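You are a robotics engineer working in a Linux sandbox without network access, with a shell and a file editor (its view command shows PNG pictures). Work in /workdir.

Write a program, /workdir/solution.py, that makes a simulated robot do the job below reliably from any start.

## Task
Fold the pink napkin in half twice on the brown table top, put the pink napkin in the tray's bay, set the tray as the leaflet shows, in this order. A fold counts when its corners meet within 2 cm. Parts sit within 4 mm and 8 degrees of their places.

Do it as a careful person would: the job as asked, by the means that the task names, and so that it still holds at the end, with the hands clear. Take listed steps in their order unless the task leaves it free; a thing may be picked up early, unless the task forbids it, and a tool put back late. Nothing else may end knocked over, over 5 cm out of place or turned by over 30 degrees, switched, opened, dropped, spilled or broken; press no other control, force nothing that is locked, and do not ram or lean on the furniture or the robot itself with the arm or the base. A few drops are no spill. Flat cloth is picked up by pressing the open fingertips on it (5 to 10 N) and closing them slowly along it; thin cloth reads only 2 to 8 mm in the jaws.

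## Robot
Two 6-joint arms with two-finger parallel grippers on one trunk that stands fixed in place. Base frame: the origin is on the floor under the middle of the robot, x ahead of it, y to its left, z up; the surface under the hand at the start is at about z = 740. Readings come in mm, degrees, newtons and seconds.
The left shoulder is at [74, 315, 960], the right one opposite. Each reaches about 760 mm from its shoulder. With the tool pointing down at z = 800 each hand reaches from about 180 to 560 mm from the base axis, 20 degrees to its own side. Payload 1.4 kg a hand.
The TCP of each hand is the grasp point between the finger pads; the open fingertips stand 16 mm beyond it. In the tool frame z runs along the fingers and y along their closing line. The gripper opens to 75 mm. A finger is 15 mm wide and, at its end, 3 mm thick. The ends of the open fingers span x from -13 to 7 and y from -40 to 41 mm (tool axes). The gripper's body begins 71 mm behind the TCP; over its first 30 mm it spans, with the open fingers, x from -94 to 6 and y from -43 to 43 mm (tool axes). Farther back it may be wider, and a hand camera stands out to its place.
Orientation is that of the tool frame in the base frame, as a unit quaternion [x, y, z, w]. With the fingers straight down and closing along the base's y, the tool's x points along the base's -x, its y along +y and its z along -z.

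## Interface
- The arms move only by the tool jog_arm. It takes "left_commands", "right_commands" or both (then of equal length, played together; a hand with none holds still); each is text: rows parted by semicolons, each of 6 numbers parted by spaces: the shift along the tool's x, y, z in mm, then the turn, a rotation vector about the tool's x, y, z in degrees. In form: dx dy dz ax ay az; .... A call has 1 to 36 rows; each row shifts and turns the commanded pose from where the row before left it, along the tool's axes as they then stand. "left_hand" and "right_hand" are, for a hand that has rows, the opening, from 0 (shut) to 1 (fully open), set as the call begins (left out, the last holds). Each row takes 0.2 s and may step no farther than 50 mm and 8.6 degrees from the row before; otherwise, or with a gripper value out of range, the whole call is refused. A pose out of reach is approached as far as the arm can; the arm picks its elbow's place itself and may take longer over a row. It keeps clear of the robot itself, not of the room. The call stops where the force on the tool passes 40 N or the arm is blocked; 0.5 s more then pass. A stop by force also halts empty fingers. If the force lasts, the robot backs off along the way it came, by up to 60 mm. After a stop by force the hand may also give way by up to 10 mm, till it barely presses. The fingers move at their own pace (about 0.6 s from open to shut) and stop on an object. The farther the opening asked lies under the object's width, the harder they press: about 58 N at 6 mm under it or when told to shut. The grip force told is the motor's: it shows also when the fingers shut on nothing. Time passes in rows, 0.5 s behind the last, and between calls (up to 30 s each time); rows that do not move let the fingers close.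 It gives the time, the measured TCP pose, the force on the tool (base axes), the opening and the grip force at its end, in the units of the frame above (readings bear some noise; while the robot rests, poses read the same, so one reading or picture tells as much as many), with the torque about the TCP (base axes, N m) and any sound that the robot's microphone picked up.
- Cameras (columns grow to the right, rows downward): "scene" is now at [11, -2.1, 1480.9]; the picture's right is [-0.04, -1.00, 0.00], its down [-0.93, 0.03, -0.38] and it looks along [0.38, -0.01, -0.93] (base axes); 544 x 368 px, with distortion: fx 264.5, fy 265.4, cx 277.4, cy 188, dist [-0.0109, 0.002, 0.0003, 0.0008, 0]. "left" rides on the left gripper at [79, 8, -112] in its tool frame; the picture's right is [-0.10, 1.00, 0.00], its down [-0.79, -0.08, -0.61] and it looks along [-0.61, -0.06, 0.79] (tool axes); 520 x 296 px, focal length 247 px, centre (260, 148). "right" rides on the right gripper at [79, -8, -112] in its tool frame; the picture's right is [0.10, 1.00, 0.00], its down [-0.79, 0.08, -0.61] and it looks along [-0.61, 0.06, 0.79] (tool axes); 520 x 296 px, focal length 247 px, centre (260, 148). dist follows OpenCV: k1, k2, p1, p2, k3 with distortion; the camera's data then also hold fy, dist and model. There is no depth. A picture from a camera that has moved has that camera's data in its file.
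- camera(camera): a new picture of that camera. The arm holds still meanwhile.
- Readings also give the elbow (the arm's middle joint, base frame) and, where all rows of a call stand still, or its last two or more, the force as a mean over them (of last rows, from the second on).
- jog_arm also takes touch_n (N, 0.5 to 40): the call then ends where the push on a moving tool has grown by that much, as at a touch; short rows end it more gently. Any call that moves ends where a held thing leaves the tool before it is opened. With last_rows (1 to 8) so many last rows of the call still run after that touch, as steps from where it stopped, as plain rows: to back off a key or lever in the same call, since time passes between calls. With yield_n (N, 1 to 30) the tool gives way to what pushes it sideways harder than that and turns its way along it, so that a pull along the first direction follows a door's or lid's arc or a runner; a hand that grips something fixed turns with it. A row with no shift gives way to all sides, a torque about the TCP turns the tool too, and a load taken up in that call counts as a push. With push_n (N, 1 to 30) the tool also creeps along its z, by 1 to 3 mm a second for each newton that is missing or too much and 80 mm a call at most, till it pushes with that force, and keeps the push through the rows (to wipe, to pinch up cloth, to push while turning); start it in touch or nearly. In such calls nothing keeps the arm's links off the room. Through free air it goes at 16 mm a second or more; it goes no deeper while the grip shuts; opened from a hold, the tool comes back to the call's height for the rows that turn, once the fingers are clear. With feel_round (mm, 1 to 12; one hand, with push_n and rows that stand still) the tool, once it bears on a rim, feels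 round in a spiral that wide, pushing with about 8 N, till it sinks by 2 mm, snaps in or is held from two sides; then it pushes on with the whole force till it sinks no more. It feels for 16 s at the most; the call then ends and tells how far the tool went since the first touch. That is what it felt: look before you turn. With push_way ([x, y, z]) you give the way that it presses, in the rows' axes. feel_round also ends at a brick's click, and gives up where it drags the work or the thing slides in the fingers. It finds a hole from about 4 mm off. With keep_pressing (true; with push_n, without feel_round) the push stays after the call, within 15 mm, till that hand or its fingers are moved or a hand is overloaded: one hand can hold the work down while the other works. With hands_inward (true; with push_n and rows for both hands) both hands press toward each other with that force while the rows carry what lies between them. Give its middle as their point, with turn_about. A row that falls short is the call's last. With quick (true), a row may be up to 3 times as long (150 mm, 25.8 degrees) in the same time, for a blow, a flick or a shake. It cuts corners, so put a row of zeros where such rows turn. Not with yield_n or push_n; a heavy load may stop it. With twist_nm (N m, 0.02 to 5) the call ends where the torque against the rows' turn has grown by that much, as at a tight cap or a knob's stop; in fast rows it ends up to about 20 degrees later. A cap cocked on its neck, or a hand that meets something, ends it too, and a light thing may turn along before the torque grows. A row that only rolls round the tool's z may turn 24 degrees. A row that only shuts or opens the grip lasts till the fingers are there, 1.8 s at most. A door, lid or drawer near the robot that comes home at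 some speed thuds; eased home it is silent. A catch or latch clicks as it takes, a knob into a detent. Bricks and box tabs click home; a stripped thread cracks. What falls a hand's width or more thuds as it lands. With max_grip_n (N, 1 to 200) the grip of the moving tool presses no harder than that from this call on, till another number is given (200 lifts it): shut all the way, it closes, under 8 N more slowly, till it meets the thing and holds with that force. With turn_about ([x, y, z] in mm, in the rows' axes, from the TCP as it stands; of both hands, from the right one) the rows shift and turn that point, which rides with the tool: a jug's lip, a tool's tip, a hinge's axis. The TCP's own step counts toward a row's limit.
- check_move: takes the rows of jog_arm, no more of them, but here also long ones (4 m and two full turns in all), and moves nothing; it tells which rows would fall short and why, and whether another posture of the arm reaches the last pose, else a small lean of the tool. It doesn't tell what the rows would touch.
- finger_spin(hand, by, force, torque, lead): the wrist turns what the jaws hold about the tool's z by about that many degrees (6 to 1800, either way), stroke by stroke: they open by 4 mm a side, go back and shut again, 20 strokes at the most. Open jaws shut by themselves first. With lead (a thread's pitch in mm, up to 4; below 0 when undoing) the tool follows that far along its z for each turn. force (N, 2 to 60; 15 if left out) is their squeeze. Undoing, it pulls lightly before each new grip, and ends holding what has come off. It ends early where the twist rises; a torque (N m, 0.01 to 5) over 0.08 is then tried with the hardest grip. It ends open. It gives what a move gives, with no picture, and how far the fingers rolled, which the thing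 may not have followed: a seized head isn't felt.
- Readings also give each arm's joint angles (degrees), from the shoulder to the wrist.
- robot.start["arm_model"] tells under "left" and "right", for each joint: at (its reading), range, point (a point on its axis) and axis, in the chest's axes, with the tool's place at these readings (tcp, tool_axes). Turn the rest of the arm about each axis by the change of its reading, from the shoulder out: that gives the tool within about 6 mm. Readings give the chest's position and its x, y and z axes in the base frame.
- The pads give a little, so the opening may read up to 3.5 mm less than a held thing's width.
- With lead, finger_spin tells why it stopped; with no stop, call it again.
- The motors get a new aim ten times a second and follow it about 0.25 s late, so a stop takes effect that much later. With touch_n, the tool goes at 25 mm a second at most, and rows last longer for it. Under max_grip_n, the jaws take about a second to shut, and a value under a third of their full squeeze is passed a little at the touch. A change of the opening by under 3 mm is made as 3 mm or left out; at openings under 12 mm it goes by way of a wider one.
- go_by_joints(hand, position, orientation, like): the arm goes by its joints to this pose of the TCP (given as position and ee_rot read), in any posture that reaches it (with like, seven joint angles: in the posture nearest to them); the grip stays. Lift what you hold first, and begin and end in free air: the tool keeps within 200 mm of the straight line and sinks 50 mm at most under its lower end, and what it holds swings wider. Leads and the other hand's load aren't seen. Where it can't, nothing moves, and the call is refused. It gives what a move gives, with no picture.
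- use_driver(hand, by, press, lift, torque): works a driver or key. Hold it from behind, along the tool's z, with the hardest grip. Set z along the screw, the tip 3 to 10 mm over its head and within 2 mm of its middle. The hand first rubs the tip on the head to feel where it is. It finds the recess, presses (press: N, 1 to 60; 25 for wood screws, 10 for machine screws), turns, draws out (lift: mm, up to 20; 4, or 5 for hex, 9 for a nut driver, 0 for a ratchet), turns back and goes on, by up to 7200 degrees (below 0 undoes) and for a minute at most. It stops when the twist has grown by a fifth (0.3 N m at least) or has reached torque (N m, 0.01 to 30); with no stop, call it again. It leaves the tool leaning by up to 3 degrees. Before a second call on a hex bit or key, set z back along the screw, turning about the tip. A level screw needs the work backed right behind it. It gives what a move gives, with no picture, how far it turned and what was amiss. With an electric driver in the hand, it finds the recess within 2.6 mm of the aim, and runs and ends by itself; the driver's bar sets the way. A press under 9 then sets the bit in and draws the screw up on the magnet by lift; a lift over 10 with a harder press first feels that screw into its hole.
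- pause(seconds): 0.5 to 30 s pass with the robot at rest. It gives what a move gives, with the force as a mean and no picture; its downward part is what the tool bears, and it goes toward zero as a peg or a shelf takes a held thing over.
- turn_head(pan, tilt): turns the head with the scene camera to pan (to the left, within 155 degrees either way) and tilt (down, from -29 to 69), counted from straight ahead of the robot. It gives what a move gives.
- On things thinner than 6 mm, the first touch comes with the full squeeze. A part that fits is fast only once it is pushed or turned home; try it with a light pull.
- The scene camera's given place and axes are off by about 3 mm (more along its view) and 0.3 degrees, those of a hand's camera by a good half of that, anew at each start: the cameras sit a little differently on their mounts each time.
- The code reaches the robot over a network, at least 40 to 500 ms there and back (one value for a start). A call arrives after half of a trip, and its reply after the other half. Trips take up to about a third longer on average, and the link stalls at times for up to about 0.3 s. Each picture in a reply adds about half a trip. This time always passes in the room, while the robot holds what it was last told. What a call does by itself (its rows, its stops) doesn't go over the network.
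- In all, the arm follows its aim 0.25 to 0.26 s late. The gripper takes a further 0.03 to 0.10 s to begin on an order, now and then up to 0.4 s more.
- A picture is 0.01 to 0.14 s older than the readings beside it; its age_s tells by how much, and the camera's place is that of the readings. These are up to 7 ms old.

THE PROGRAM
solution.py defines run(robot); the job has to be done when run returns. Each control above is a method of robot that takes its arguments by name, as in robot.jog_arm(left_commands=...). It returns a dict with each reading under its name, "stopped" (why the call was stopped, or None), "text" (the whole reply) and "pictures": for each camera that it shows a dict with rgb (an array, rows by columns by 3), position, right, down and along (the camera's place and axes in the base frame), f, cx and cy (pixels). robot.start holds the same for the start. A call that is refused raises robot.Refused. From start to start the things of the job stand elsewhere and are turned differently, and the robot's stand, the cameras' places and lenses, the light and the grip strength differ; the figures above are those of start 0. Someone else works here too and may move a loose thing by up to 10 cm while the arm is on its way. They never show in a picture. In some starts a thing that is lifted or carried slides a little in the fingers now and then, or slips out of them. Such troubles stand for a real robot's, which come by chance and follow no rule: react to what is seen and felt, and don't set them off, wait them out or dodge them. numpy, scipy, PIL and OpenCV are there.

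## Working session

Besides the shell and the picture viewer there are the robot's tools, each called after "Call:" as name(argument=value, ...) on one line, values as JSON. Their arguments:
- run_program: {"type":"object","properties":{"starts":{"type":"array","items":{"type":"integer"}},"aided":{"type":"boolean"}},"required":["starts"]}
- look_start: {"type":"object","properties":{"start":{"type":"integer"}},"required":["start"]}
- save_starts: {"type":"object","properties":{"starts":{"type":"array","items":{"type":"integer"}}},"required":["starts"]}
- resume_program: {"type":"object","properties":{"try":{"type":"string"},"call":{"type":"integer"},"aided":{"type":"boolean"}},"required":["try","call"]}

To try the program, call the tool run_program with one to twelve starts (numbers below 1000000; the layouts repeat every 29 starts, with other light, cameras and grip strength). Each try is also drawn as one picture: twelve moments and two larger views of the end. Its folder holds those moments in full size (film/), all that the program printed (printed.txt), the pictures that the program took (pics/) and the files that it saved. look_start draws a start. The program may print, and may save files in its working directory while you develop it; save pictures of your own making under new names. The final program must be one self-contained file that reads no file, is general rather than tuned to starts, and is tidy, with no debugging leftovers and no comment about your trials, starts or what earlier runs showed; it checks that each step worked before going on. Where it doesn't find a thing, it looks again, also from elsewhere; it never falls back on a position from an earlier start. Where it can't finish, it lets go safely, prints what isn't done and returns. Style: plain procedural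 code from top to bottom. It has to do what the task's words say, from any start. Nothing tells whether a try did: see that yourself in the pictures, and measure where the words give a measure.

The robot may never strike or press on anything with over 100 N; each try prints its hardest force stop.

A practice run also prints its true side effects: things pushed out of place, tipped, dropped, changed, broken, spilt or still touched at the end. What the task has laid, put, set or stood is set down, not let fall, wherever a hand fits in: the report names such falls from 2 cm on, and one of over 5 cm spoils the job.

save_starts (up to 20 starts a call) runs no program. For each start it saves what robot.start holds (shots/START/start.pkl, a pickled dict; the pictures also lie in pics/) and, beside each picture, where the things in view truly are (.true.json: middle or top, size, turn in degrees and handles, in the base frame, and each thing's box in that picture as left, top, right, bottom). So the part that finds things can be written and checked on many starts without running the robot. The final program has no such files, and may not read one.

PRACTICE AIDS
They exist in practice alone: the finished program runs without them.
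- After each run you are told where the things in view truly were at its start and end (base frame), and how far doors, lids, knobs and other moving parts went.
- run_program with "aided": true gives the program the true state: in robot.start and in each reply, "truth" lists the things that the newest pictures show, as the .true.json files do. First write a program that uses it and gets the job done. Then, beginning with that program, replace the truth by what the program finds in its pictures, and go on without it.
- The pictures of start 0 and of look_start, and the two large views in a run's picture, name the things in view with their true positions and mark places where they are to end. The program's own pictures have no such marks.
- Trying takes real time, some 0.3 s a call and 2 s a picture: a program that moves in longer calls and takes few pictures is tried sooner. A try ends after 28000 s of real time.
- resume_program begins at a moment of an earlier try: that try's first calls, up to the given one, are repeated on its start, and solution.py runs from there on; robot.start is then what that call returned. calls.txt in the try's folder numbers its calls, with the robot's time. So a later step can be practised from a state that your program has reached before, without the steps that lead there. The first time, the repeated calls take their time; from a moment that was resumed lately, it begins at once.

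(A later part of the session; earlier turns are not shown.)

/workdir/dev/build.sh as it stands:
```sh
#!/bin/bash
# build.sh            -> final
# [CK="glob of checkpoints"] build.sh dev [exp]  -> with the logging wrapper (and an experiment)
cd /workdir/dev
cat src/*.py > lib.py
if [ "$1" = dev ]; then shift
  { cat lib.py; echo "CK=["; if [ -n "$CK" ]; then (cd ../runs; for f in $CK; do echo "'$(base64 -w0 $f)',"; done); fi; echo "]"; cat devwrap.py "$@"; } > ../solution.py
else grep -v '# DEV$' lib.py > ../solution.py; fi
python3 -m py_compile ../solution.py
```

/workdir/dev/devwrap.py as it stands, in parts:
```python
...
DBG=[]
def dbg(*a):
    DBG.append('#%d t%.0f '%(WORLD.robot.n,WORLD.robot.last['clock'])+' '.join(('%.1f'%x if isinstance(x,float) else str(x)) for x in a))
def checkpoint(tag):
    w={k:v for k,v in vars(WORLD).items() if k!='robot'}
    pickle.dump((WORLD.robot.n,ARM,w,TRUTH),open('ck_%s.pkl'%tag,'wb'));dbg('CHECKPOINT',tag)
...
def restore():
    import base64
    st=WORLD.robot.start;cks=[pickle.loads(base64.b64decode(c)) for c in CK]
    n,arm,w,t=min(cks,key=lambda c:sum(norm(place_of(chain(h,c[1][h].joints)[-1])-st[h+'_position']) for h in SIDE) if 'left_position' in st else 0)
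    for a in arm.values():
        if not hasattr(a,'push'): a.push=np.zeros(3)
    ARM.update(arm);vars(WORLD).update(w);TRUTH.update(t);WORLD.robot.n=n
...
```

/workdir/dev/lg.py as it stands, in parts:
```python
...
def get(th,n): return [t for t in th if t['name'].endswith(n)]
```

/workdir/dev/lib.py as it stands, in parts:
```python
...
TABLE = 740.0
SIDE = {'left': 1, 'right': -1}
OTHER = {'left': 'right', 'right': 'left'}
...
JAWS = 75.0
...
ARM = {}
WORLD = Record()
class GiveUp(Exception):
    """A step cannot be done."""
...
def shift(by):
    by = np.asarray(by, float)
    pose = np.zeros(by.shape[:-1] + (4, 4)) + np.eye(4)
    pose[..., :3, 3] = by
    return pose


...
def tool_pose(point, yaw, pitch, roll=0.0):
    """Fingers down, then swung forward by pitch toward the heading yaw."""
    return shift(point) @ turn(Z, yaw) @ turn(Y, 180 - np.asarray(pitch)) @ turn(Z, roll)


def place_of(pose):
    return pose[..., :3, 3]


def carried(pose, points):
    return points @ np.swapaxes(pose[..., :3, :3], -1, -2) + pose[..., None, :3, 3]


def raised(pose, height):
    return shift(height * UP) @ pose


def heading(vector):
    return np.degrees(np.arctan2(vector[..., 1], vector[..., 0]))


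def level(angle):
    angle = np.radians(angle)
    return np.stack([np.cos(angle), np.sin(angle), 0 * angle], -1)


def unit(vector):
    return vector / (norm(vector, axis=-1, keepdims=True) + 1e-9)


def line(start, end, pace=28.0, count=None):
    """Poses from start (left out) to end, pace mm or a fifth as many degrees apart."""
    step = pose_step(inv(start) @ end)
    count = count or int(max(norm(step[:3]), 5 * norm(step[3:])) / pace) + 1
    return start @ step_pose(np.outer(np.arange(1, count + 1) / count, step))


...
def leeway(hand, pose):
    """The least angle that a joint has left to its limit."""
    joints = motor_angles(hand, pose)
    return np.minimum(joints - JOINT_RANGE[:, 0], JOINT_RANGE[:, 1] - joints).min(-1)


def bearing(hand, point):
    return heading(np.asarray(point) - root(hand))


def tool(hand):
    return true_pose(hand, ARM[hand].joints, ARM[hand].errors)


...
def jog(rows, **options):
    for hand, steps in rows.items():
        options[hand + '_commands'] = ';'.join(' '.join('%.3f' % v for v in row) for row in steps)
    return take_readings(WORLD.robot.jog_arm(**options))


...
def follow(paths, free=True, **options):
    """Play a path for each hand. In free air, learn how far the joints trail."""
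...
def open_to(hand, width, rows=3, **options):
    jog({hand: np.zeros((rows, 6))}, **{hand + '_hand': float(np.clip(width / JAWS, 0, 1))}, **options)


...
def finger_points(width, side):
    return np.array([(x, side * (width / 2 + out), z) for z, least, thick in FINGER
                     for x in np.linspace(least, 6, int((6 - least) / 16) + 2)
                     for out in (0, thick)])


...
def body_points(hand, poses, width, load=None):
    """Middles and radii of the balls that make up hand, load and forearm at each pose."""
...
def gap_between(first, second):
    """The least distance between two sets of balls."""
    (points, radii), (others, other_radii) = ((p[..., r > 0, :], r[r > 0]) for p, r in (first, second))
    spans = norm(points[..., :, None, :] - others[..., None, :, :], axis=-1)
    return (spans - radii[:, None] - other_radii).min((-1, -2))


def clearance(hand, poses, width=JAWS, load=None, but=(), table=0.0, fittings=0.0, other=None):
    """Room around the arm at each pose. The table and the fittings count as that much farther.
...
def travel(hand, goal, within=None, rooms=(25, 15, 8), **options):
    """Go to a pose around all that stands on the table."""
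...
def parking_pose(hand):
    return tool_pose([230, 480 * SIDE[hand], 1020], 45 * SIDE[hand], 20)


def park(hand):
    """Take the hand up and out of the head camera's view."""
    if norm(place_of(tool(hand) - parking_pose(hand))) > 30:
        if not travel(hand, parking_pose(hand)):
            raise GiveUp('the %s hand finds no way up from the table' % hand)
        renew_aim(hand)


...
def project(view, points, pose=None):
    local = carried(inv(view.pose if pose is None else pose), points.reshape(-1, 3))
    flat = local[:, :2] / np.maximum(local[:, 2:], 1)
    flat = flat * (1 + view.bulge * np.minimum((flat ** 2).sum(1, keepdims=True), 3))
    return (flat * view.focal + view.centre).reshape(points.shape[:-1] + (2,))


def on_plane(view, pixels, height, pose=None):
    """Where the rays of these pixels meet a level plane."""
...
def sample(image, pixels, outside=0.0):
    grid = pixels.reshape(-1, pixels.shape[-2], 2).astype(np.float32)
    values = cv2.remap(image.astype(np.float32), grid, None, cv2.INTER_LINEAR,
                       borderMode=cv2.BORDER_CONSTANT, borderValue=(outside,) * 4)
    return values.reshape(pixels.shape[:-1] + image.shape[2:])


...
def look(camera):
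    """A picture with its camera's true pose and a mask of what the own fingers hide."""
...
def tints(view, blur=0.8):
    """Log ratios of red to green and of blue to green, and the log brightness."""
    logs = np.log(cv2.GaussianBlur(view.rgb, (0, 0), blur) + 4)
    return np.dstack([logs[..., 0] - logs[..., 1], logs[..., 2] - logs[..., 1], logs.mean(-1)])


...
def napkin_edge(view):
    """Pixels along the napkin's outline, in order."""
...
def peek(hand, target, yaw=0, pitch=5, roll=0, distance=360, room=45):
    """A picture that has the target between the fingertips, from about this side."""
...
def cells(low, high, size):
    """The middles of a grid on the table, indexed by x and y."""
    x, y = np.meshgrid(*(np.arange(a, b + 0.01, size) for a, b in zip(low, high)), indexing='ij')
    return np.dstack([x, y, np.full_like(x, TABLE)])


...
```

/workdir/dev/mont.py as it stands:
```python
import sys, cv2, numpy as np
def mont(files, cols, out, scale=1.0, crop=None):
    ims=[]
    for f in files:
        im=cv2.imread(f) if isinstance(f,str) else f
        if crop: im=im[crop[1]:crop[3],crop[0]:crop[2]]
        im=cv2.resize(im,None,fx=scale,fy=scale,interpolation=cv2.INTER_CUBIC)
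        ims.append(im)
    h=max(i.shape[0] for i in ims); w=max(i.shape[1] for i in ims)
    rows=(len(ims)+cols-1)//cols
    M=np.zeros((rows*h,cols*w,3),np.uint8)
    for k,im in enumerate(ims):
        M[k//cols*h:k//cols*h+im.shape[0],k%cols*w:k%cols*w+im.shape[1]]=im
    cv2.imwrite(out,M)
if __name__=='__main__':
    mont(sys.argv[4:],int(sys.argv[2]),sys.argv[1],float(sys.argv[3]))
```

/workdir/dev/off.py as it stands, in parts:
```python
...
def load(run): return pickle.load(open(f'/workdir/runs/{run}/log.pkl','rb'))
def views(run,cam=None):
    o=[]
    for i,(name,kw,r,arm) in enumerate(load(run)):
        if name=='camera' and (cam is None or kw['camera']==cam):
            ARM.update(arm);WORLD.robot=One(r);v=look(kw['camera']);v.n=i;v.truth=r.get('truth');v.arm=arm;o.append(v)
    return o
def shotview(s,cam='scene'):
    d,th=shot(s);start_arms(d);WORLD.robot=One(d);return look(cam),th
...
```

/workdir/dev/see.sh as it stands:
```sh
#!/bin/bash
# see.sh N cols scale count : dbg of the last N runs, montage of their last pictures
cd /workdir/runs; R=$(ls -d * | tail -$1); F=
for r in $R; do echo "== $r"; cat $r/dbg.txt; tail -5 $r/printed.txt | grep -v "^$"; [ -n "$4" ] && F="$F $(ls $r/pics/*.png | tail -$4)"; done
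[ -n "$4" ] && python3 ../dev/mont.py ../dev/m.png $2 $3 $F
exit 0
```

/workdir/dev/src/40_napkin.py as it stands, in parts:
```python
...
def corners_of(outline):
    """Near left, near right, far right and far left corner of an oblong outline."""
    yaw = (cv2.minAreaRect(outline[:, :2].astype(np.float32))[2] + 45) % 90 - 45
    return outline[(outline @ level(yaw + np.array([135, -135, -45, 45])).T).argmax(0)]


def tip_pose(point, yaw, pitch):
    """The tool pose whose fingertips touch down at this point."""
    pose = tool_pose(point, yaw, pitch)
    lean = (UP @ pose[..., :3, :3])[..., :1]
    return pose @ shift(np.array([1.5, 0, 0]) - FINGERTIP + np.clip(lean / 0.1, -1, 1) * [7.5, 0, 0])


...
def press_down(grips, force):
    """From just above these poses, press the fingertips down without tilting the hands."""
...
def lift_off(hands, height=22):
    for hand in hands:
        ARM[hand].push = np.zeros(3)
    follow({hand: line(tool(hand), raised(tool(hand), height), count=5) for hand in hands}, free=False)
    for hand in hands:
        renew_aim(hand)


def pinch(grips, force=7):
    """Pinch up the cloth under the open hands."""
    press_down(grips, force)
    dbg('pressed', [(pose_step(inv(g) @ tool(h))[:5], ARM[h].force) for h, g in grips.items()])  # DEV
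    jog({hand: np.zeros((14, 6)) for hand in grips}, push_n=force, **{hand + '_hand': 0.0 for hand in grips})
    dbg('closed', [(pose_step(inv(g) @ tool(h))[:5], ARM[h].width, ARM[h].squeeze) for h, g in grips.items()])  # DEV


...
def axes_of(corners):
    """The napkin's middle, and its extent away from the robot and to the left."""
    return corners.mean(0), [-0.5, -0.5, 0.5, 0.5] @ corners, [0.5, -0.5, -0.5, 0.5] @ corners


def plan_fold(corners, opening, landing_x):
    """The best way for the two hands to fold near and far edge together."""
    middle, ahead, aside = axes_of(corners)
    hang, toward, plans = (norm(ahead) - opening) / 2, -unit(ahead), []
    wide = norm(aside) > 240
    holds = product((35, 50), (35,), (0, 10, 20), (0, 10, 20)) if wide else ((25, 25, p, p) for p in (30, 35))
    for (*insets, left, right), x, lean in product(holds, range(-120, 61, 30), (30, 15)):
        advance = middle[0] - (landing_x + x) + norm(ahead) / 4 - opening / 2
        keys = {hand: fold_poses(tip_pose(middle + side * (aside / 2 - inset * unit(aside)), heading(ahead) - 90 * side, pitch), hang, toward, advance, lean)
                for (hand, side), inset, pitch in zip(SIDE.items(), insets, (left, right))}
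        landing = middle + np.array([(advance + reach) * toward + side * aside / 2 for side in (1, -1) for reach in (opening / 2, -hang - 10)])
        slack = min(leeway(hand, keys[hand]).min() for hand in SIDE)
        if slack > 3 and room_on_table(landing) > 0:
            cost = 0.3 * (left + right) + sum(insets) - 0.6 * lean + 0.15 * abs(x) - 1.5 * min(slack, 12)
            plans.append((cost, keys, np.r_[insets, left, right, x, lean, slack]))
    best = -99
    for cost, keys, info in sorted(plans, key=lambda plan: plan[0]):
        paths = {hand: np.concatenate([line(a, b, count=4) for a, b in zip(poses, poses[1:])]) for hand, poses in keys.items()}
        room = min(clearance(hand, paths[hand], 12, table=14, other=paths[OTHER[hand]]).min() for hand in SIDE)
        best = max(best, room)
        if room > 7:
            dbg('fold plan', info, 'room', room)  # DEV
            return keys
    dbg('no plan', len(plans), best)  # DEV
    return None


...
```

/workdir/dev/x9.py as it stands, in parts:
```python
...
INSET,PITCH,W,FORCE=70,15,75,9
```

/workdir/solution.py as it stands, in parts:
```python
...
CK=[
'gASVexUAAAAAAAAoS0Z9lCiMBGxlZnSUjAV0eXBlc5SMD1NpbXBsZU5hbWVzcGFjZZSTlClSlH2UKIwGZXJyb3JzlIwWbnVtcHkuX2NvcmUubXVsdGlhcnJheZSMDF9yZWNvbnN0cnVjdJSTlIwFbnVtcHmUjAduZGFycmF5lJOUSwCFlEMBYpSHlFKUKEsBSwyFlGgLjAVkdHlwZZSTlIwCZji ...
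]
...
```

View /workdir/dev/m.png

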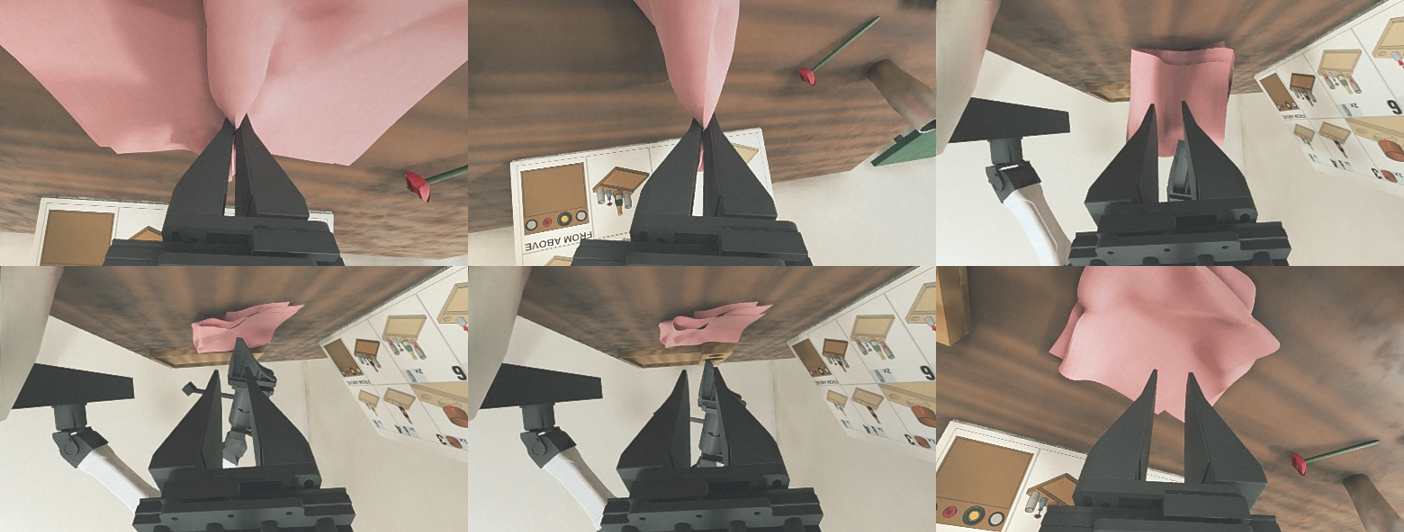

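```bash
cd /workdir/dev; cat > t.py <<'E'
from off import *
for run in ['018_start23','027_start23']:
  last=None
  for i,(name,kw,r,arm) in enumerate(load(run)):
    t=[t['centre']+[t['tilt']] for t in r.get('truth') or [] if 'flute' in t['name'] and t['centre'][1]<200]
    if t and t!=last: print(run,i,name,t,r.get('left_position'),r.get('left_elbow'));last=t
E
python3 t.py
python3 - <<'E'
import re
s=open('src/40_napkin.py').read()
s=s.replace("product((35, 50), (35,), (0, 10, 20), (0, 10, 20))","product((INSET,), (INSET,), (0, 10, 20), (0, 10, 20))")
open('src/40_napkin.py','w').write(s)
E
cat > x10.py <<'E'

def C(): return np.array(TRUTH['napkin']['own_corners'])
def seen():
    K=corners_of(on_plane(*(lambda v:(v,napkin_edge(v)))(look('scene')),TABLE+2));K[:,2]=TABLE+1;return K
def approach(G,w):
    for h,g in G.items():
        open_to(h,w)
        if not travel(h,raised(g,28),within=1.5): raise GiveUp('no way')
def rel(tag):
    c=C();dbg(tag,'left',(c[3]-c[0]).astype(int),'right',(c[2]-c[1]).astype(int),'near far',norm(c[[0,3]]-c[[1,2]],axis=1).astype(int),'top',TRUTH['napkin']['top_z']-740,[ARM[h].width for h in SIDE])
def fold(K,w,x,force=7):
    K=plan_fold(K,w,x)
    if K is None: raise GiveUp("no plan")
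    G={h:k[0] for h,k in K.items()};approach(G,w);pinch(G,force);del DBG[-2:];lift_off(G,12)
    for h in G: look(h)
    out=OUT*unit(place_of(G['left']-G['right']));K={h:shift(SIDE[h]*out)@k for h,k in K.items()}
    follow({h:np.concatenate([line(tool(h),k[1],count=14),line(k[1],k[2],count=10)]) for h,k in K.items()});rel('hang')
    follow({h:line(k[2],k[3],count=24) for h,k in K.items()});rel('laid')
    jog({h:np.zeros((3,6)) for h in G},**{h+'_hand':16/JAWS for h in G})
    follow({h:np.concatenate([line(k[3],k[4],count=6),line(k[4],k[5],count=4)]) for h,k in K.items()});rel('free')
    for h in G: park(h)
def body(robot):
    restore()
    fold(seen()+[OFF,0,0],W,WORLD.table_front+170);checkpoint('fold1');peek('right',C().mean(0)-[80,0,0],0,0,0,330,20)
E
cat > exp.sh <<'E'
#!/bin/bash
# exp.sh "ck glob" script "python lines"
cd /workdir/dev; echo "$3" > params.py; CK="$1" ./build.sh dev $2 params.py
E
chmod +x exp.sh; ./exp.sh "01[34]*/ck_cal.pkl" x10.py "INSET,W,OFF,OUT=11,50,0,2"
```

```text
018_start23 0 start [[319.0, 106.0, 799.0, 0]] [238.3, 480.3, 1020.7] [36.0, 274.9, 1218.0]
018_start23 18 jog_arm [[305.0, 107.0, 801.0, 13]] [374.1, 48.6, 775.2] [161.1, 139.1, 1161.1]
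018_start23 22 jog_arm [[304.0, 108.0, 801.0, 14]] [373.9, 52.9, 773.4] [162.1, 137.0, 1160.0]
018_start23 23 jog_arm [[293.0, 109.0, 801.0, 25]] [331.6, 40.5, 805.3] [130.0, 164.8, 1187.9]
027_start23 0 start [[293.0, 109.0, 801.0, 25]] [331.6, 40.4, 805.3] [130.0, 164.9, 1188.0]
```

Call:
resume_program(try="014_start2", call=41, aided=true)

```text
start 2: the program ran to its end; ended at 154 s after 26 calls; force stops 0; side effects: none; picture: runs/028_start2/film.png
truly, at the start (base frame, mm): pink napkin middle [458.0, -47.0, 740.0], its own corners [[290.0, 119.0, 741.0], [295.0, -205.0, 741.0], [618.0, -205.0, 742.0], [613.0, 117.0, 741.0]], 100% lying open; brown table top top [640.0, -50.0, 740.0], turned -90.0 degrees; tray's bay top [415.0, -375.0, 748.0], turned -90.0 degrees; toasting flute middle [422.0, 195.0, 799.0], turned 22.0 degrees; copper bottle sleeve middle [312.0, 185.0, 762.0], turned -170.0 degrees; slim vase middle [331.0, 293.0, 782.0], turned 145.0 degrees; toasting flute middle [482.0, 460.0, 799.0], turned -135.0 degrees; small sparkling wine bottle middle [583.0, 229.0, 832.0], turned 134.0 degrees; silk rose middle [473.0, 407.0, 749.0], turned -99.0 degrees; rose block middle [460.0, 335.0, 761.0], turned -90.0 degrees; oak toast tray middle [450.0, -375.0, 754.0], turned -90.0 degrees
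truly, at the end (base frame, mm): pink napkin middle [372.0, -43.0, 742.0], its own corners [[442.0, 127.0, 741.0], [451.0, -196.0, 741.0], [452.0, -203.0, 743.0], [444.0, 120.0, 742.0]], 54% lying open; brown table top top [640.0, -50.0, 740.0], turned -90.0 degrees; tray's bay top [415.0, -375.0, 748.0], turned -90.0 degrees; toasting flute middle [422.0, 195.0, 799.0], turned 22.0 degrees; copper bottle sleeve middle [312.0, 185.0, 762.0], turned -170.0 degrees; slim vase middle [331.0, 293.0, 782.0], turned 145.0 degrees; toasting flute middle [482.0, 460.0, 799.0], turned -135.0 degrees; small sparkling wine bottle middle [583.0, 229.0, 832.0], turned 134.0 degrees; silk rose middle [473.0, 407.0, 749.0], turned -99.0 degrees; oak toast tray middle [450.0, -375.0, 754.0], turned -90.0 degrees; rose block middle [460.0, 335.0, 761.0], turned -90.0 degrees
```

Call:
resume_program(try="013_start20", call=41, aided=true)

```text
start 20: the program ran to its end; ended at 157 s after 27 calls; force stops 0; side effects: none; picture: runs/029_start20/film.png
truly, at the start (base frame, mm): pink napkin middle [507.0, 47.0, 740.0], its own corners [[335.0, 209.0, 741.0], [347.0, -114.0, 741.0], [669.0, -108.0, 742.0], [659.0, 214.0, 741.0]], 100% lying open; brown table top top [640.0, 50.0, 740.0], turned -90.0 degrees; tray's bay top [415.0, -275.0, 748.0], turned -90.0 degrees; toasting flute middle [548.0, 333.0, 799.0], turned 32.0 degrees; copper bottle sleeve middle [320.0, 359.0, 762.0], turned 152.0 degrees; slim vase middle [305.0, 267.0, 782.0], turned 170.0 degrees; toasting flute middle [582.0, 415.0, 799.0], turned -24.0 degrees; small sparkling wine bottle middle [657.0, 259.0, 832.0], turned 19.0 degrees; silk rose middle [396.0, 414.0, 749.0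], turned 11.0 degrees; rose block middle [460.0, 435.0, 761.0], turned -90.0 degrees; oak toast tray middle [450.0, -275.0, 754.0], turned -90.0 degrees
truly, at the end (base frame, mm): pink napkin middle [374.0, 48.0, 742.0], its own corners [[442.0, 220.0, 741.0], [457.0, -103.0, 741.0], [456.0, -110.0, 743.0], [444.0, 213.0, 742.0]], 54% lying open; brown table top top [640.0, 50.0, 740.0], turned -90.0 degrees; tray's bay top [415.0, -275.0, 748.0], turned -90.0 degrees; toasting flute middle [548.0, 333.0, 799.0], turned 32.0 degrees; copper bottle sleeve middle [320.0, 359.0, 762.0], turned 152.0 degrees; slim vase middle [305.0, 267.0, 782.0], turned 170.0 degrees; toasting flute middle [582.0, 415.0, 799.0], turned -24.0 degrees; small sparkling wine bottle middle [657.0, 259.0, 832.0], turned 19.0 degrees; silk rose middle [396.0, 414.0, 749.0], turned 11.0 degrees; rose block middle [460.0, 435.0, 761.0], turned -90.0 degrees; oak toast tray middle [450.0, -275.0, 754.0], turned -90.0 degrees
```

Call:
resume_program(try="013_start21", call=41, aided=true)

```text
start 21: the program ran to its end; ended at 157 s after 31 calls; force stops 0; side effects: none; picture: runs/030_start21/film.png
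truly, at the start (base frame, mm): pink napkin middle [533.0, -9.0, 740.0], its own corners [[370.0, 162.0, 741.0], [365.0, -162.0, 741.0], [687.0, -172.0, 743.0], [693.0, 150.0, 741.0]], 100% lying open; brown table top top [690.0, 0.0, 740.0], turned -90.0 degrees; tray's bay top [465.0, -325.0, 748.0], turned -90.0 degrees; toasting flute middle [594.0, 264.0, 799.0], turned -78.0 degrees; copper bottle sleeve middle [510.0, 268.0, 762.0], turned -69.0 degrees; slim vase middle [505.0, 510.0, 782.0], turned -66.0 degrees; toasting flute middle [742.0, 350.0, 799.0], turned -63.0 degrees; small sparkling wine bottle middle [432.0, 391.0, 832.0], turned 82.0 degrees; silk rose middle [397.0, 270.0, 749.0], turned -180.0 degrees; rose block middle [510.0, 385.0, 761.0], turned -90.0 degrees; oak toast tray middle [500.0, -325.0, 754.0], turned -90.0 degrees
truly, at the end (base frame, mm): pink napkin middle [491.0, -8.0, 742.0], its own corners [[569.0, 160.0, 741.0], [565.0, -162.0, 741.0], [563.0, -171.0, 743.0], [569.0, 152.0, 742.0]], 53% lying open; brown table top top [690.0, 0.0, 740.0], turned -90.0 degrees; toasting flute middle [594.0, 264.0, 799.0], turned -78.0 degrees; copper bottle sleeve middle [510.0, 268.0, 762.0], turned -69.0 degrees; slim vase middle [505.0, 510.0, 782.0], turned -66.0 degrees; toasting flute middle [742.0, 350.0, 799.0], turned -63.0 degrees; small sparkling wine bottle middle [432.0, 391.0, 832.0], turned 82.0 degrees; silk rose middle [397.0, 270.0, 749.0], turned -180.0 degrees; oak toast tray middle [500.0, -325.0, 754.0], turned -90.0 degrees; rose block middle [510.0, 385.0, 761.0], turned -90.0 degrees; leaflet middle [848.0, 30.0, 873.0], turned -95.0 degrees
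```

```bash
/workdir/dev/see.sh 3 3 0.8 3
```

```text
== 028_start2
#42 t83 fold plan [11.  11.   0.   0.   0.  15.  23.8] room 16.7
#58 t125 hang left [12 -8  2] right [ 9 -7  3] near far [323 322] top 163.0 [1.6, 2.2]
#59 t131 laid left [ 2 -7  1] right [ 1 -7  1] near far [324 324] top 22.0 [1.7, 2.2]
#61 t135 free left [ 2 -7  1] right [ 1 -7  2] near far [323 323] top 16.0 [15.7, 16.2]
#65 t150 CHECKPOINT fold1
== 029_start20
#42 t88 fold plan [11.  11.   0.   0.   0.  15.  16.2] room 19.7
#59 t126 hang left [36 -6  5] right [ 0 -8  3] near far [323 323] top 160.0 [1.8, 1.8]
#60 t132 laid left [ 2 -7  1] right [-1 -7  2] near far [323 323] top 23.0 [1.8, 1.8]
#62 t136 free left [ 2 -7  1] right [-1 -7  2] near far [323 323] top 16.0 [15.8, 15.8]
#66 t152 CHECKPOINT fold1
== 030_start21
#42 t83 fold plan [11.  11.   0.   0.   0.  30.  24.4] room 17.5
#63 t129 hang left [  9 -10   5] right [ 7 -8  5] near far [323 321] top 168.0 [2.1, 2.2]
#64 t135 laid left [ 0 -7  1] right [-1 -8  2] near far [322 323] top 23.0 [2.1, 2.2]
#66 t139 free left [ 0 -8  1] right [-2 -9  2] near far [322 323] top 16.0 [16.1, 16.2]
#70 t152 CHECKPOINT fold1
```

View /workdir/dev/m.png

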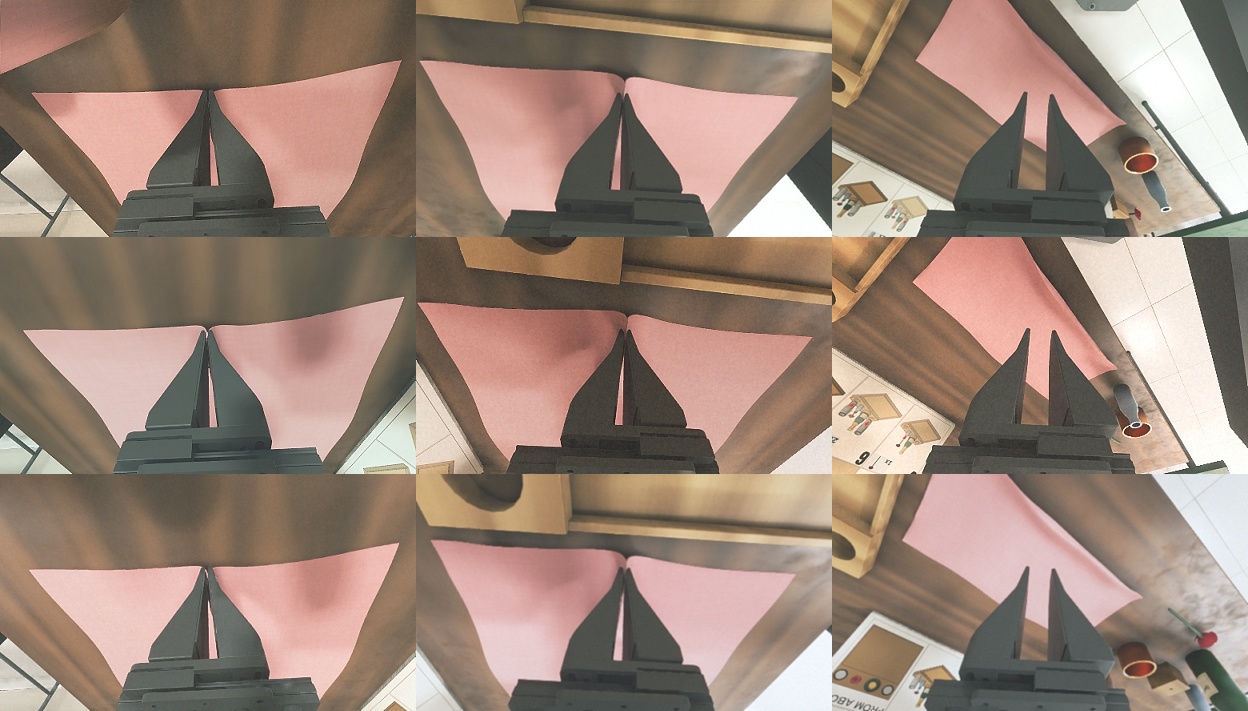

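```bash
cd /workdir/dev; python3 - <<'E'
s=open('src/40_napkin.py').read()
s=s.replace("((25, 25, p, p) for p in (30, 35))","((INSET, INSET2, p, p) for p in (20, 25, 30, 35))")
open('src/40_napkin.py','w').write(s)
s=open('x10.py').read()
s=s[:s.index('def body')]
s=s.replace("def rel(tag):\n","def rel(tag):\n    c=C()\n    if norm(c[0]-c[1])<150: return dbg(tag,'rel',(c[1:]-c[0]).astype(int).tolist(),'top',TRUTH['napkin']['top_z']-740,'max',norm(c[:,None]-c[None],axis=-1).max(),[ARM[h].width for h in SIDE])\n")
s=s.replace("del DBG[-2:];","del DBG[-2:];rel('pinched');")
open('x10h.py','w').write(s)
E
cat > x11.py <<'E'
def steer(K,goal,angle):
    m,ahead,aside=axes_of(K);sh=np.linspace(0,1,31)[:,None];P={}
    for h,side in SIDE.items():
        pts=m+sh*(goal-m)+side*120*level(heading(aside)+sh[:,0]*angle)
        for pitch in range(0,51,5):
            path=tool_pose(pts,bearing(h,pts),pitch,(0.5-sh[:,0])*angle*ROLL)@shift([1.5,0,-16])
            path=raised(path,TABLE+2-min(0,0)-carried(path,finger_points(2,1))[...,2].min(-1)[:,None])
            if leeway(h,path).min()>6: break
        P[h]=path;dbg(h,pitch)
    dbg('room',[clearance(h,P[h],2,table=14,other=P[OTHER[h]]).min() for h in SIDE])
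    approach({h:p[0] for h,p in P.items()},0);press_down({h:p[0] for h,p in P.items()},PRESS)
    follow({h:raised(p,-2) for h,p in P.items()},free=False);lift_off(list(P))
    for h in P: park(h)
    dbg('turned',C().astype(int).tolist());rel('turned')
def body(robot):
    restore();park('right');park('left')
    K=seen();m,ahead,aside=axes_of(K)
    steer(K,np.array([WORLD.table_front+185,m[1],m[2]]),90+ANGLE-heading(aside));checkpoint('turned')
    fold(seen(),W,WORLD.table_front+130,FORCE);checkpoint('fold2');peek('right',C().mean(0)-[80,0,0],0,0,0,260,20)
E
./exp.sh "0{28,29,30}*/ck_fold1.pkl" "x10h.py x11.py" "INSET,INSET2,W,OUT,ROLL,PRESS,ANGLE,FORCE=10,10,52,2,1,3,94,8" 2>&1 | head -3; ./exp.sh "028*/ck_fold1.pkl 029*/ck_fold1.pkl 030*/ck_fold1.pkl" "x10h.py x11.py" "INSET,INSET2,W,OUT,ROLL,PRESS,ANGLE,FORCE=10,10,52,2,1,3,94,8"
```

```text
base64: '0{28,29,30}*/ck_fold1.pkl': No such file or directory
```

Call:
resume_program(try="029_start20", call=66, aided=true)

```text
start 20: the program ran to its end; ended at 189 s after 20 calls; force stops 0; side effects: none; picture: runs/031_start20/film.png
truly, at the start (base frame, mm): pink napkin middle [507.0, 47.0, 740.0], its own corners [[335.0, 209.0, 741.0], [347.0, -114.0, 741.0], [669.0, -108.0, 742.0], [659.0, 214.0, 741.0]], 100% lying open; brown table top top [640.0, 50.0, 740.0], turned -90.0 degrees; tray's bay top [415.0, -275.0, 748.0], turned -90.0 degrees; toasting flute middle [548.0, 333.0, 799.0], turned 32.0 degrees; copper bottle sleeve middle [320.0, 359.0, 762.0], turned 152.0 degrees; slim vase middle [305.0, 267.0, 782.0], turned 170.0 degrees; toasting flute middle [582.0, 415.0, 799.0], turned -24.0 degrees; small sparkling wine bottle middle [657.0, 259.0, 832.0], turned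 19.0 degrees; silk rose middle [396.0, 414.0, 749.0], turned 11.0 degrees; rose block middle [460.0, 435.0, 761.0], turned -90.0 degrees; oak toast tray middle [450.0, -275.0, 754.0], turned -90.0 degrees
truly, at the end (base frame, mm): pink napkin middle [377.0, 52.0, 739.0], its own corners [[237.0, 138.0, 701.0], [536.0, 118.0, 741.0], [542.0, 116.0, 743.0], [236.0, 139.0, 712.0]], 51% lying open; brown table top top [640.0, 50.0, 740.0], turned -90.0 degrees; toasting flute middle [548.0, 333.0, 799.0], turned 32.0 degrees; copper bottle sleeve middle [320.0, 359.0, 762.0], turned 152.0 degrees; slim vase middle [305.0, 267.0, 782.0], turned 170.0 degrees; toasting flute middle [582.0, 415.0, 799.0], turned -24.0 degrees; small sparkling wine bottle middle [657.0, 259.0, 832.0], turned 19.0 degrees; silk rose middle [396.0, 414.0, 749.0], turned 11.0 degrees; leaflet middle [770.0, -62.0, 873.0], turned -93.0 degrees; oak toast tray middle [450.0, -275.0, 754.0], turned -90.0 degrees; rose block middle [460.0, 435.0, 761.0], turned -90.0 degrees
Traceback (most recent call last):
  File "solution.py", line 878, in run
    try: (globals().get('body') or _run)(WORLD.robot)
         ~~~~~~~~~~~~~~~~~~~~~~~~~~~~~~~^^^^^^^^^^^^^
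  File "solution.py", line 950, in body
    steer(K,np.array([WORLD.table_front+185,m[1],m[2]]),90+ANGLE-heading(aside));checkpoint('turned')
    ~~~~~^^^^^^^^^^^^^^^^^^^^^^^^^^^^^^^^^^^^^^^^^^^^^^^^^^^^^^^^^^^^^^^^^^^^^^^
  File "solution.py", line 945, in steer
    for h in P: park(h)
                ~~~~^^^
  File "solution.py", line 448, in park
    raise GiveUp('the %s hand finds no way up from the table' % hand)
<run_path>.GiveUp: the left hand finds no way up from the table
```

```bash
/workdir/dev/see.sh 1 3 0.9 5
```

```text
== 031_start20
#67 t152 left 0
#67 t152 right 15
#67 t152 room [np.float64(-16.004253284705385), np.float64(-16.004253284705385)]
#81 t184 SHORT ["left hand out of reach, approached as far as the arm can: row 31 (row 31: the arm would meet the robot's body; short by 5.0 mm and 2.0 degrees)"]
                ~~~~^^^
  File "solution.py", line 448, in park
    raise GiveUp('the %s hand finds no way up from the table' % hand)
<run_path>.GiveUp: the left hand finds no way up from the table
```

View /workdir/dev/m.png

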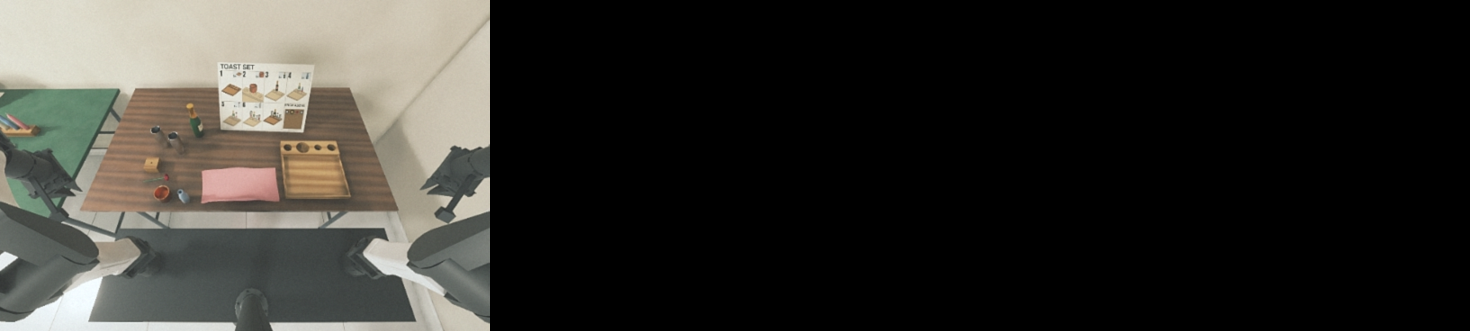

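```bash
cd /workdir/dev; cat > t.py <<'E'
from off import *
import glob
for run in sorted(glob.glob('/workdir/runs/01[34]*')):
    run=run.split('/')[-1];v=views(run,'scene')[0]
    red,blue,bright=np.moveaxis(tints(v),-1,0);grid=cells((130,-400),(450,400),4)
    tr=[t for t in v.truth if 'toast tray' in t['name']][0]['centre'][0]-180
    warm=np.median(np.minimum(sample(red-blue,project(v,grid)),0.35),1)
    d=warm[4:]-warm[:-4];d2=warm[6:]-np.maximum(warm[:-6],0.0)
    print(run,tr,grid[2+d.argmax(),0,0],(100*warm[::4]).astype(int))
for s in range(0,40):
    v,th=shotview(s);red,blue,bright=np.moveaxis(tints(v),-1,0);tr=get(th,'toast tray')[0]['centre'][0]-180
    warm=np.median(np.minimum(sample(red-blue,project(v,grid)),0.35),1);d=warm[4:]-warm[:-4];print(grid[2+d.argmax(),0,0]-tr,end=' ')
E
python3 t.py
```

```text
013_start18 320.0 306.0 [-1 -1 -1  0  9 11 12 12 13 13 14 22 35 35 32 35 35 35 35 35 35]
013_start20 270.0 258.0 [-4 -4 -5 -5  6  8  9  9 14 24 22 23 34 35 34 34 32 35 33 32 34]
013_start21 320.0 310.0 [-8 -9 -9 -9  0  2  2  2  2  3  3  7 25 27 27 29 29 28 24 25 25]
013_start24 270.0 258.0 [ 2  2  2  2 14 15 15 16 23 32 33 32 35 35 35 35 35 35 35 35 35]
014_start11 220.0 210.0 [-13 -13 -13 -14  -2   7  16  16  14  28  29  26  18  18  19  21  21  20  18  18  21]
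014_start2 270.0 258.0 [-16 -17 -17 -17  -5  -4  -4  -4   2  12  11  23  26  25  26  20  20  22  23  22  21]
014_start23 220.0 206.0 [ 7  7  7  7 16 30 35 35 35 35 35 35 35 35 35 35 35 35 35 35 35]
014_start48 220.0 214.0 [ 0  1  0  0 10 19 35 35 35 35 35 35 35 35 35 35 35 35 35 35 35]
-14.0 20.0 -12.0 20.0 -14.0 -10.0 -10.0 -80.0 -14.0 -16.0 -12.0 -10.0 -10.0 -4.0 -14.0 20.0 -10.0 -6.0 -14.0 -14.0 -12.0 -10.0 -14.0 -14.0 -12.0 -10.0 -14.0 20.0 -14.0 -10.0 24.0 -8.0 28.0 -14.0 -6.0 -6.0 -76.0 -2.0 -12.0 -16.0 
```

```bash
cd /workdir/dev; cat >> src/40_napkin.py <<'E'


def touching(points, yaw, pitch):
    """Poses of the shut hand whose lowest corner touches these points."""
    poses = tip_pose(points, yaw, pitch)
    return raised(poses, points[..., 2:] - carried(poses, finger_points(0, 1))[..., 2].min(-1, keepdims=True))


def plan_turn(corners, goal):
    """Ways for two fingertips to slide the strip to the goal, till it points away from the robot."""
    middle, _, aside = axes_of(corners)
    shares, plans = np.linspace(0, 1, 33), []
    postures = list(product((20, 55, 90), (0, 15, 30, 45)))
    for way in (1, -1):
        angles = heading(aside) + shares * (90 + 94 * way - heading(aside))
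        options = {}
        for hand, side in SIDE.items():
            points = middle + np.outer(shares, goal - middle) + 120 * side * level(angles)
            ends = np.array([(a, b) for a, b in product(postures, repeat=2) if abs(a[0] - b[0]) < 40])
            yaw, pitch = np.moveaxis(ends[:, :1] + shares[:, None] * (ends[:, 1:] - ends[:, :1]), -1, 0)
            paths = touching(points + np.zeros(yaw.shape + (3,)), -side * yaw, pitch)
            paths = paths[leeway(hand, paths).min(1) > 6]
            room = clearance(hand, paths[:, ::4], 0, table=30, other=parking_pose(OTHER[hand])).min(1)
            options[hand] = [(min(r, 25), path, body_points(hand, path[::4], 0)) for r, path in zip(room, paths) if r > 7]
        for left, right in product(options['left'][::2], options['right'][::2]):
            room = min(left[0], right[0], gap_between(left[2], right[2]).min())
            plans.append((room + 3 * (left[1][:, 2, 2].mean() + right[1][:, 2, 2].mean()) * -1, room, way, {'left': left[1], 'right': right[1]}))
    _, room, way, paths = max(plans, key=lambda plan: plan[0], default=(0, -99, 0, None))
    dbg('turn plan', len(plans), room, way)  # DEV
    return paths if room > 7 else None
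E
cat > x11.py <<'E'
def steer(K,goal):
    P=plan_turn(K,goal)
    approach({h:p[0] for h,p in P.items()},0);press_down({h:p[0] for h,p in P.items()},PRESS)
    follow({h:raised(p,-2) for h,p in P.items()},free=False);lift_off(list(P))
    for h in P: park(h)
    dbg('goal',goal,'turned',C().astype(int).tolist());rel('turned')
def body(robot):
    restore();park('right');park('left');WORLD.table_front=WORLD.tray[0,3]-175
    K=seen();m,ahead,aside=axes_of(K)
    steer(K,np.array([WORLD.table_front+180,m[1],m[2]]));checkpoint('turned')
    fold(seen(),W,WORLD.table_front+130,FORCE);checkpoint('fold2');peek('right',C().mean(0)-[80,0,0],0,0,0,260,20)
E
./exp.sh "028*/ck_fold1.pkl 029*/ck_fold1.pkl 030*/ck_fold1.pkl" "x10h.py x11.py" "INSET,INSET2,W,OUT,PRESS,FORCE=10,10,52,2,3,8"
cat > t.py <<'E'
from off import *
n,arm,w,t=pickle.load(open('/workdir/runs/029_start20/ck_fold1.pkl','rb'));ARM.update(arm);vars(WORLD).update(w)
K=np.array([[295,215,741],[295,-110,741],[457,-107,741],[444,216,741.]])
t0=time.time();P=plan_turn(K,np.array([455,50,741.]));print(time.time()-t0)
E
python3 t.py
```

```text
turn plan 792 25 -1
1.535578966140747
```

Call:
resume_program(try="029_start20", call=66, aided=true)

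```text
start 20: the program ran to its end; ended at 281 s after 51 calls; force stops 0; side effects: none; picture: runs/032_start20/film.png
truly, at the start (base frame, mm): pink napkin middle [507.0, 47.0, 740.0], its own corners [[335.0, 209.0, 741.0], [347.0, -114.0, 741.0], [669.0, -108.0, 742.0], [659.0, 214.0, 741.0]], 100% lying open; brown table top top [640.0, 50.0, 740.0], turned -90.0 degrees; tray's bay top [415.0, -275.0, 748.0], turned -90.0 degrees; toasting flute middle [548.0, 333.0, 799.0], turned 32.0 degrees; copper bottle sleeve middle [320.0, 359.0, 762.0], turned 152.0 degrees; slim vase middle [305.0, 267.0, 782.0], turned 170.0 degrees; toasting flute middle [582.0, 415.0, 799.0], turned -24.0 degrees; small sparkling wine bottle middle [657.0, 259.0, 832.0], turned 19.0 degrees; silk rose middle [396.0, 414.0, 749.0], turned 11.0 degrees; rose block middle [460.0, 435.0, 761.0], turned -90.0 degrees; oak toast tray middle [450.0, -275.0, 754.0], turned -90.0 degrees
truly, at the end (base frame, mm): pink napkin middle [460.0, 97.0, 747.0], its own corners [[586.0, 138.0, 741.0], [450.0, 110.0, 740.0], [534.0, 8.0, 741.0], [536.0, 6.0, 741.0]], 32% lying open; brown table top top [640.0, 50.0, 740.0], turned -90.0 degrees; toasting flute middle [548.0, 333.0, 799.0], turned 32.0 degrees; copper bottle sleeve middle [320.0, 359.0, 762.0], turned 152.0 degrees; slim vase middle [305.0, 267.0, 782.0], turned 170.0 degrees; toasting flute middle [582.0, 415.0, 799.0], turned -24.0 degrees; small sparkling wine bottle middle [657.0, 259.0, 832.0], turned 19.0 degrees; silk rose middle [396.0, 414.0, 749.0], turned 11.0 degrees; oak toast tray middle [450.0, -275.0, 754.0], turned -90.0 degrees; rose block middle [460.0, 435.0, 761.0], turned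 -90.0 degrees; leaflet middle [770.0, -62.0, 873.0], turned -93.0 degrees
```

Call:
resume_program(try="030_start21", call=70, aided=true)

```text
start 21: the program ran to its end; ended at 265 s after 44 calls; force stops 0; side effects: none; picture: runs/033_start21/film.png
truly, at the start (base frame, mm): pink napkin middle [533.0, -9.0, 740.0], its own corners [[370.0, 162.0, 741.0], [365.0, -162.0, 741.0], [687.0, -172.0, 743.0], [693.0, 150.0, 741.0]], 100% lying open; brown table top top [690.0, 0.0, 740.0], turned -90.0 degrees; tray's bay top [465.0, -325.0, 748.0], turned -90.0 degrees; toasting flute middle [594.0, 264.0, 799.0], turned -78.0 degrees; copper bottle sleeve middle [510.0, 268.0, 762.0], turned -69.0 degrees; slim vase middle [505.0, 510.0, 782.0], turned -66.0 degrees; toasting flute middle [742.0, 350.0, 799.0], turned -63.0 degrees; small sparkling wine bottle middle [432.0, 391.0, 832.0], turned 82.0 degrees; silk rose middle [397.0, 270.0, 749.0], turned -180.0 degrees; rose block middle [510.0, 385.0, 761.0], turned -90.0 degrees; oak toast tray middle [500.0, -325.0, 754.0], turned -90.0 degrees
truly, at the end (base frame, mm): pink napkin middle [465.0, -15.0, 744.0], its own corners [[548.0, -96.0, 742.0], [541.0, -81.0, 742.0], [536.0, -92.0, 741.0], [526.0, -101.0, 742.0]], 28% lying open; brown table top top [690.0, 0.0, 740.0], turned -90.0 degrees; tray's bay top [465.0, -325.0, 748.0], turned -90.0 degrees; toasting flute middle [594.0, 264.0, 799.0], turned -78.0 degrees; copper bottle sleeve middle [510.0, 268.0, 762.0], turned -69.0 degrees; slim vase middle [505.0, 510.0, 782.0], turned -66.0 degrees; toasting flute middle [742.0, 350.0, 799.0], turned -63.0 degrees; small sparkling wine bottle middle [432.0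, 391.0, 832.0], turned 82.0 degrees; silk rose middle [397.0, 270.0, 749.0], turned -180.0 degrees; oak toast tray middle [500.0, -325.0, 754.0], turned -90.0 degrees; rose block middle [510.0, 385.0, 761.0], turned -90.0 degrees
```

```bash
/workdir/dev/see.sh 2 4 0.75 4
```

```text
== 032_start20
#67 t152 turn plan 840 25 -1
#91 t206 goal [459.5  46.9 741. ] turned [[624, -27, 741], [303, -30, 741], [296, -29, 743], [617, -29, 742]]
#91 t206 turned left [-7 -2  1] right [-7  1  2] near far [321 321] top 16.0 [0.0, 0.0]
#91 t206 CHECKPOINT turned
#92 t206 fold plan [10.  10.  25.  25.  60.  15.  13.2] room 19.8
#102 t237 pinched left [-32 -16   0] right [-5  0  2] near far [313 285] top 21.0 [2.3, 1.8]
#108 t247 hang rel [[-117, 49, 0], [-22, -76, 3], [-8, -61, 8]] top 167.0 max 157.0 [2.2, 1.8]
#109 t253 laid rel [[-132, 0, -1], [-44, -107, 0], [-42, -110, 0]] top 62.0 max 142.1 [2.3, 1.8]
#111 t262 free rel [[-136, -28, -1], [-52, -130, 0], [-50, -132, 0]] top 32.0 max 141.2 [16.3, 15.8]
#115 t275 CHECKPOINT fold2
== 033_start21
#71 t152 turn plan 692 25.0 -1
#87 t198 goal [511.4  -8.2 741. ] turned [[685, -83, 741], [364, -81, 741], [355, -79, 744], [676, -86, 742]]
#87 t198 turned left [-9 -3  1] right [-9  2  3] near far [321 321] top 16.0 [0.0, 0.0]
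#87 t198 CHECKPOINT turned
#88 t198 fold plan [10.  10.  20.  20.   0.  30.  33.3] room 9.0
#99 t229 pinched left [-20  -8   0] right [-5 -3  2] near far [281 266] top 21.0 [4.0, 6.3]
#101 t231 REFUSED go_by_joints it found no way there; nothing moved
#102 t231 REFUSED go_by_joints it found no way there; nothing moved
#105 t238 hang rel [[-5, 12, 3], [-18, 3, 5], [6, -2, 29]] top 174.0 max 34.3 [1.8, 2.5]
#106 t244 laid rel [[-7, 15, 0], [-12, 4, -1], [-23, -5, 0]] top 33.0 max 25.6 [1.8, 2.5]
#108 t248 free rel [[-7, 15, 0], [-12, 4, -1], [-22, -5, 0]] top 25.0 max 25.0 [15.8, 15.5]
#112 t261 CHECKPOINT fold2
```

View /workdir/dev/m.png

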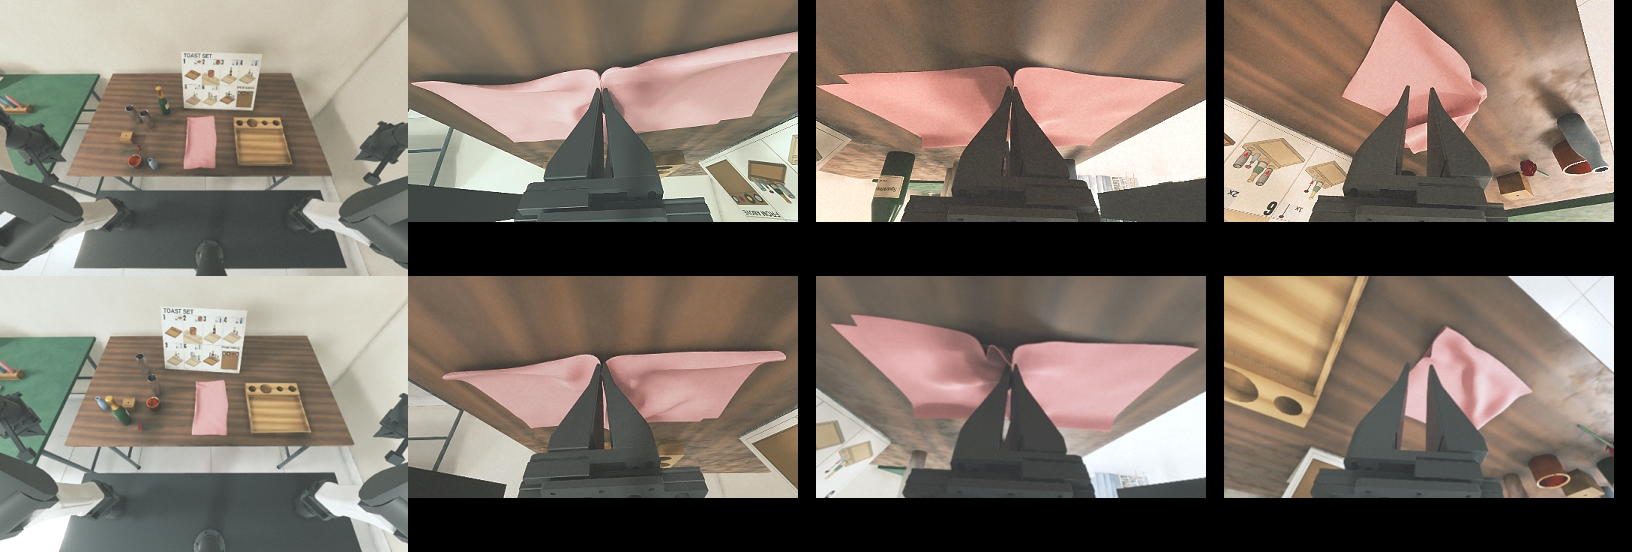

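```bash
cd /workdir/dev; cat > x12.py <<'E'
def body(robot):
    restore()
    fold(seen(),W,WORLD.table_front+130,FORCE);checkpoint('fold2');peek('right',C().mean(0)-[80,0,0],0,0,0,260,20)
E
./exp.sh "03[23]*/ck_turned.pkl" "x10h.py x12.py" "INSET,INSET2,W,OUT,FORCE=10,20,54,2,9"
```

```text
(no output)
```

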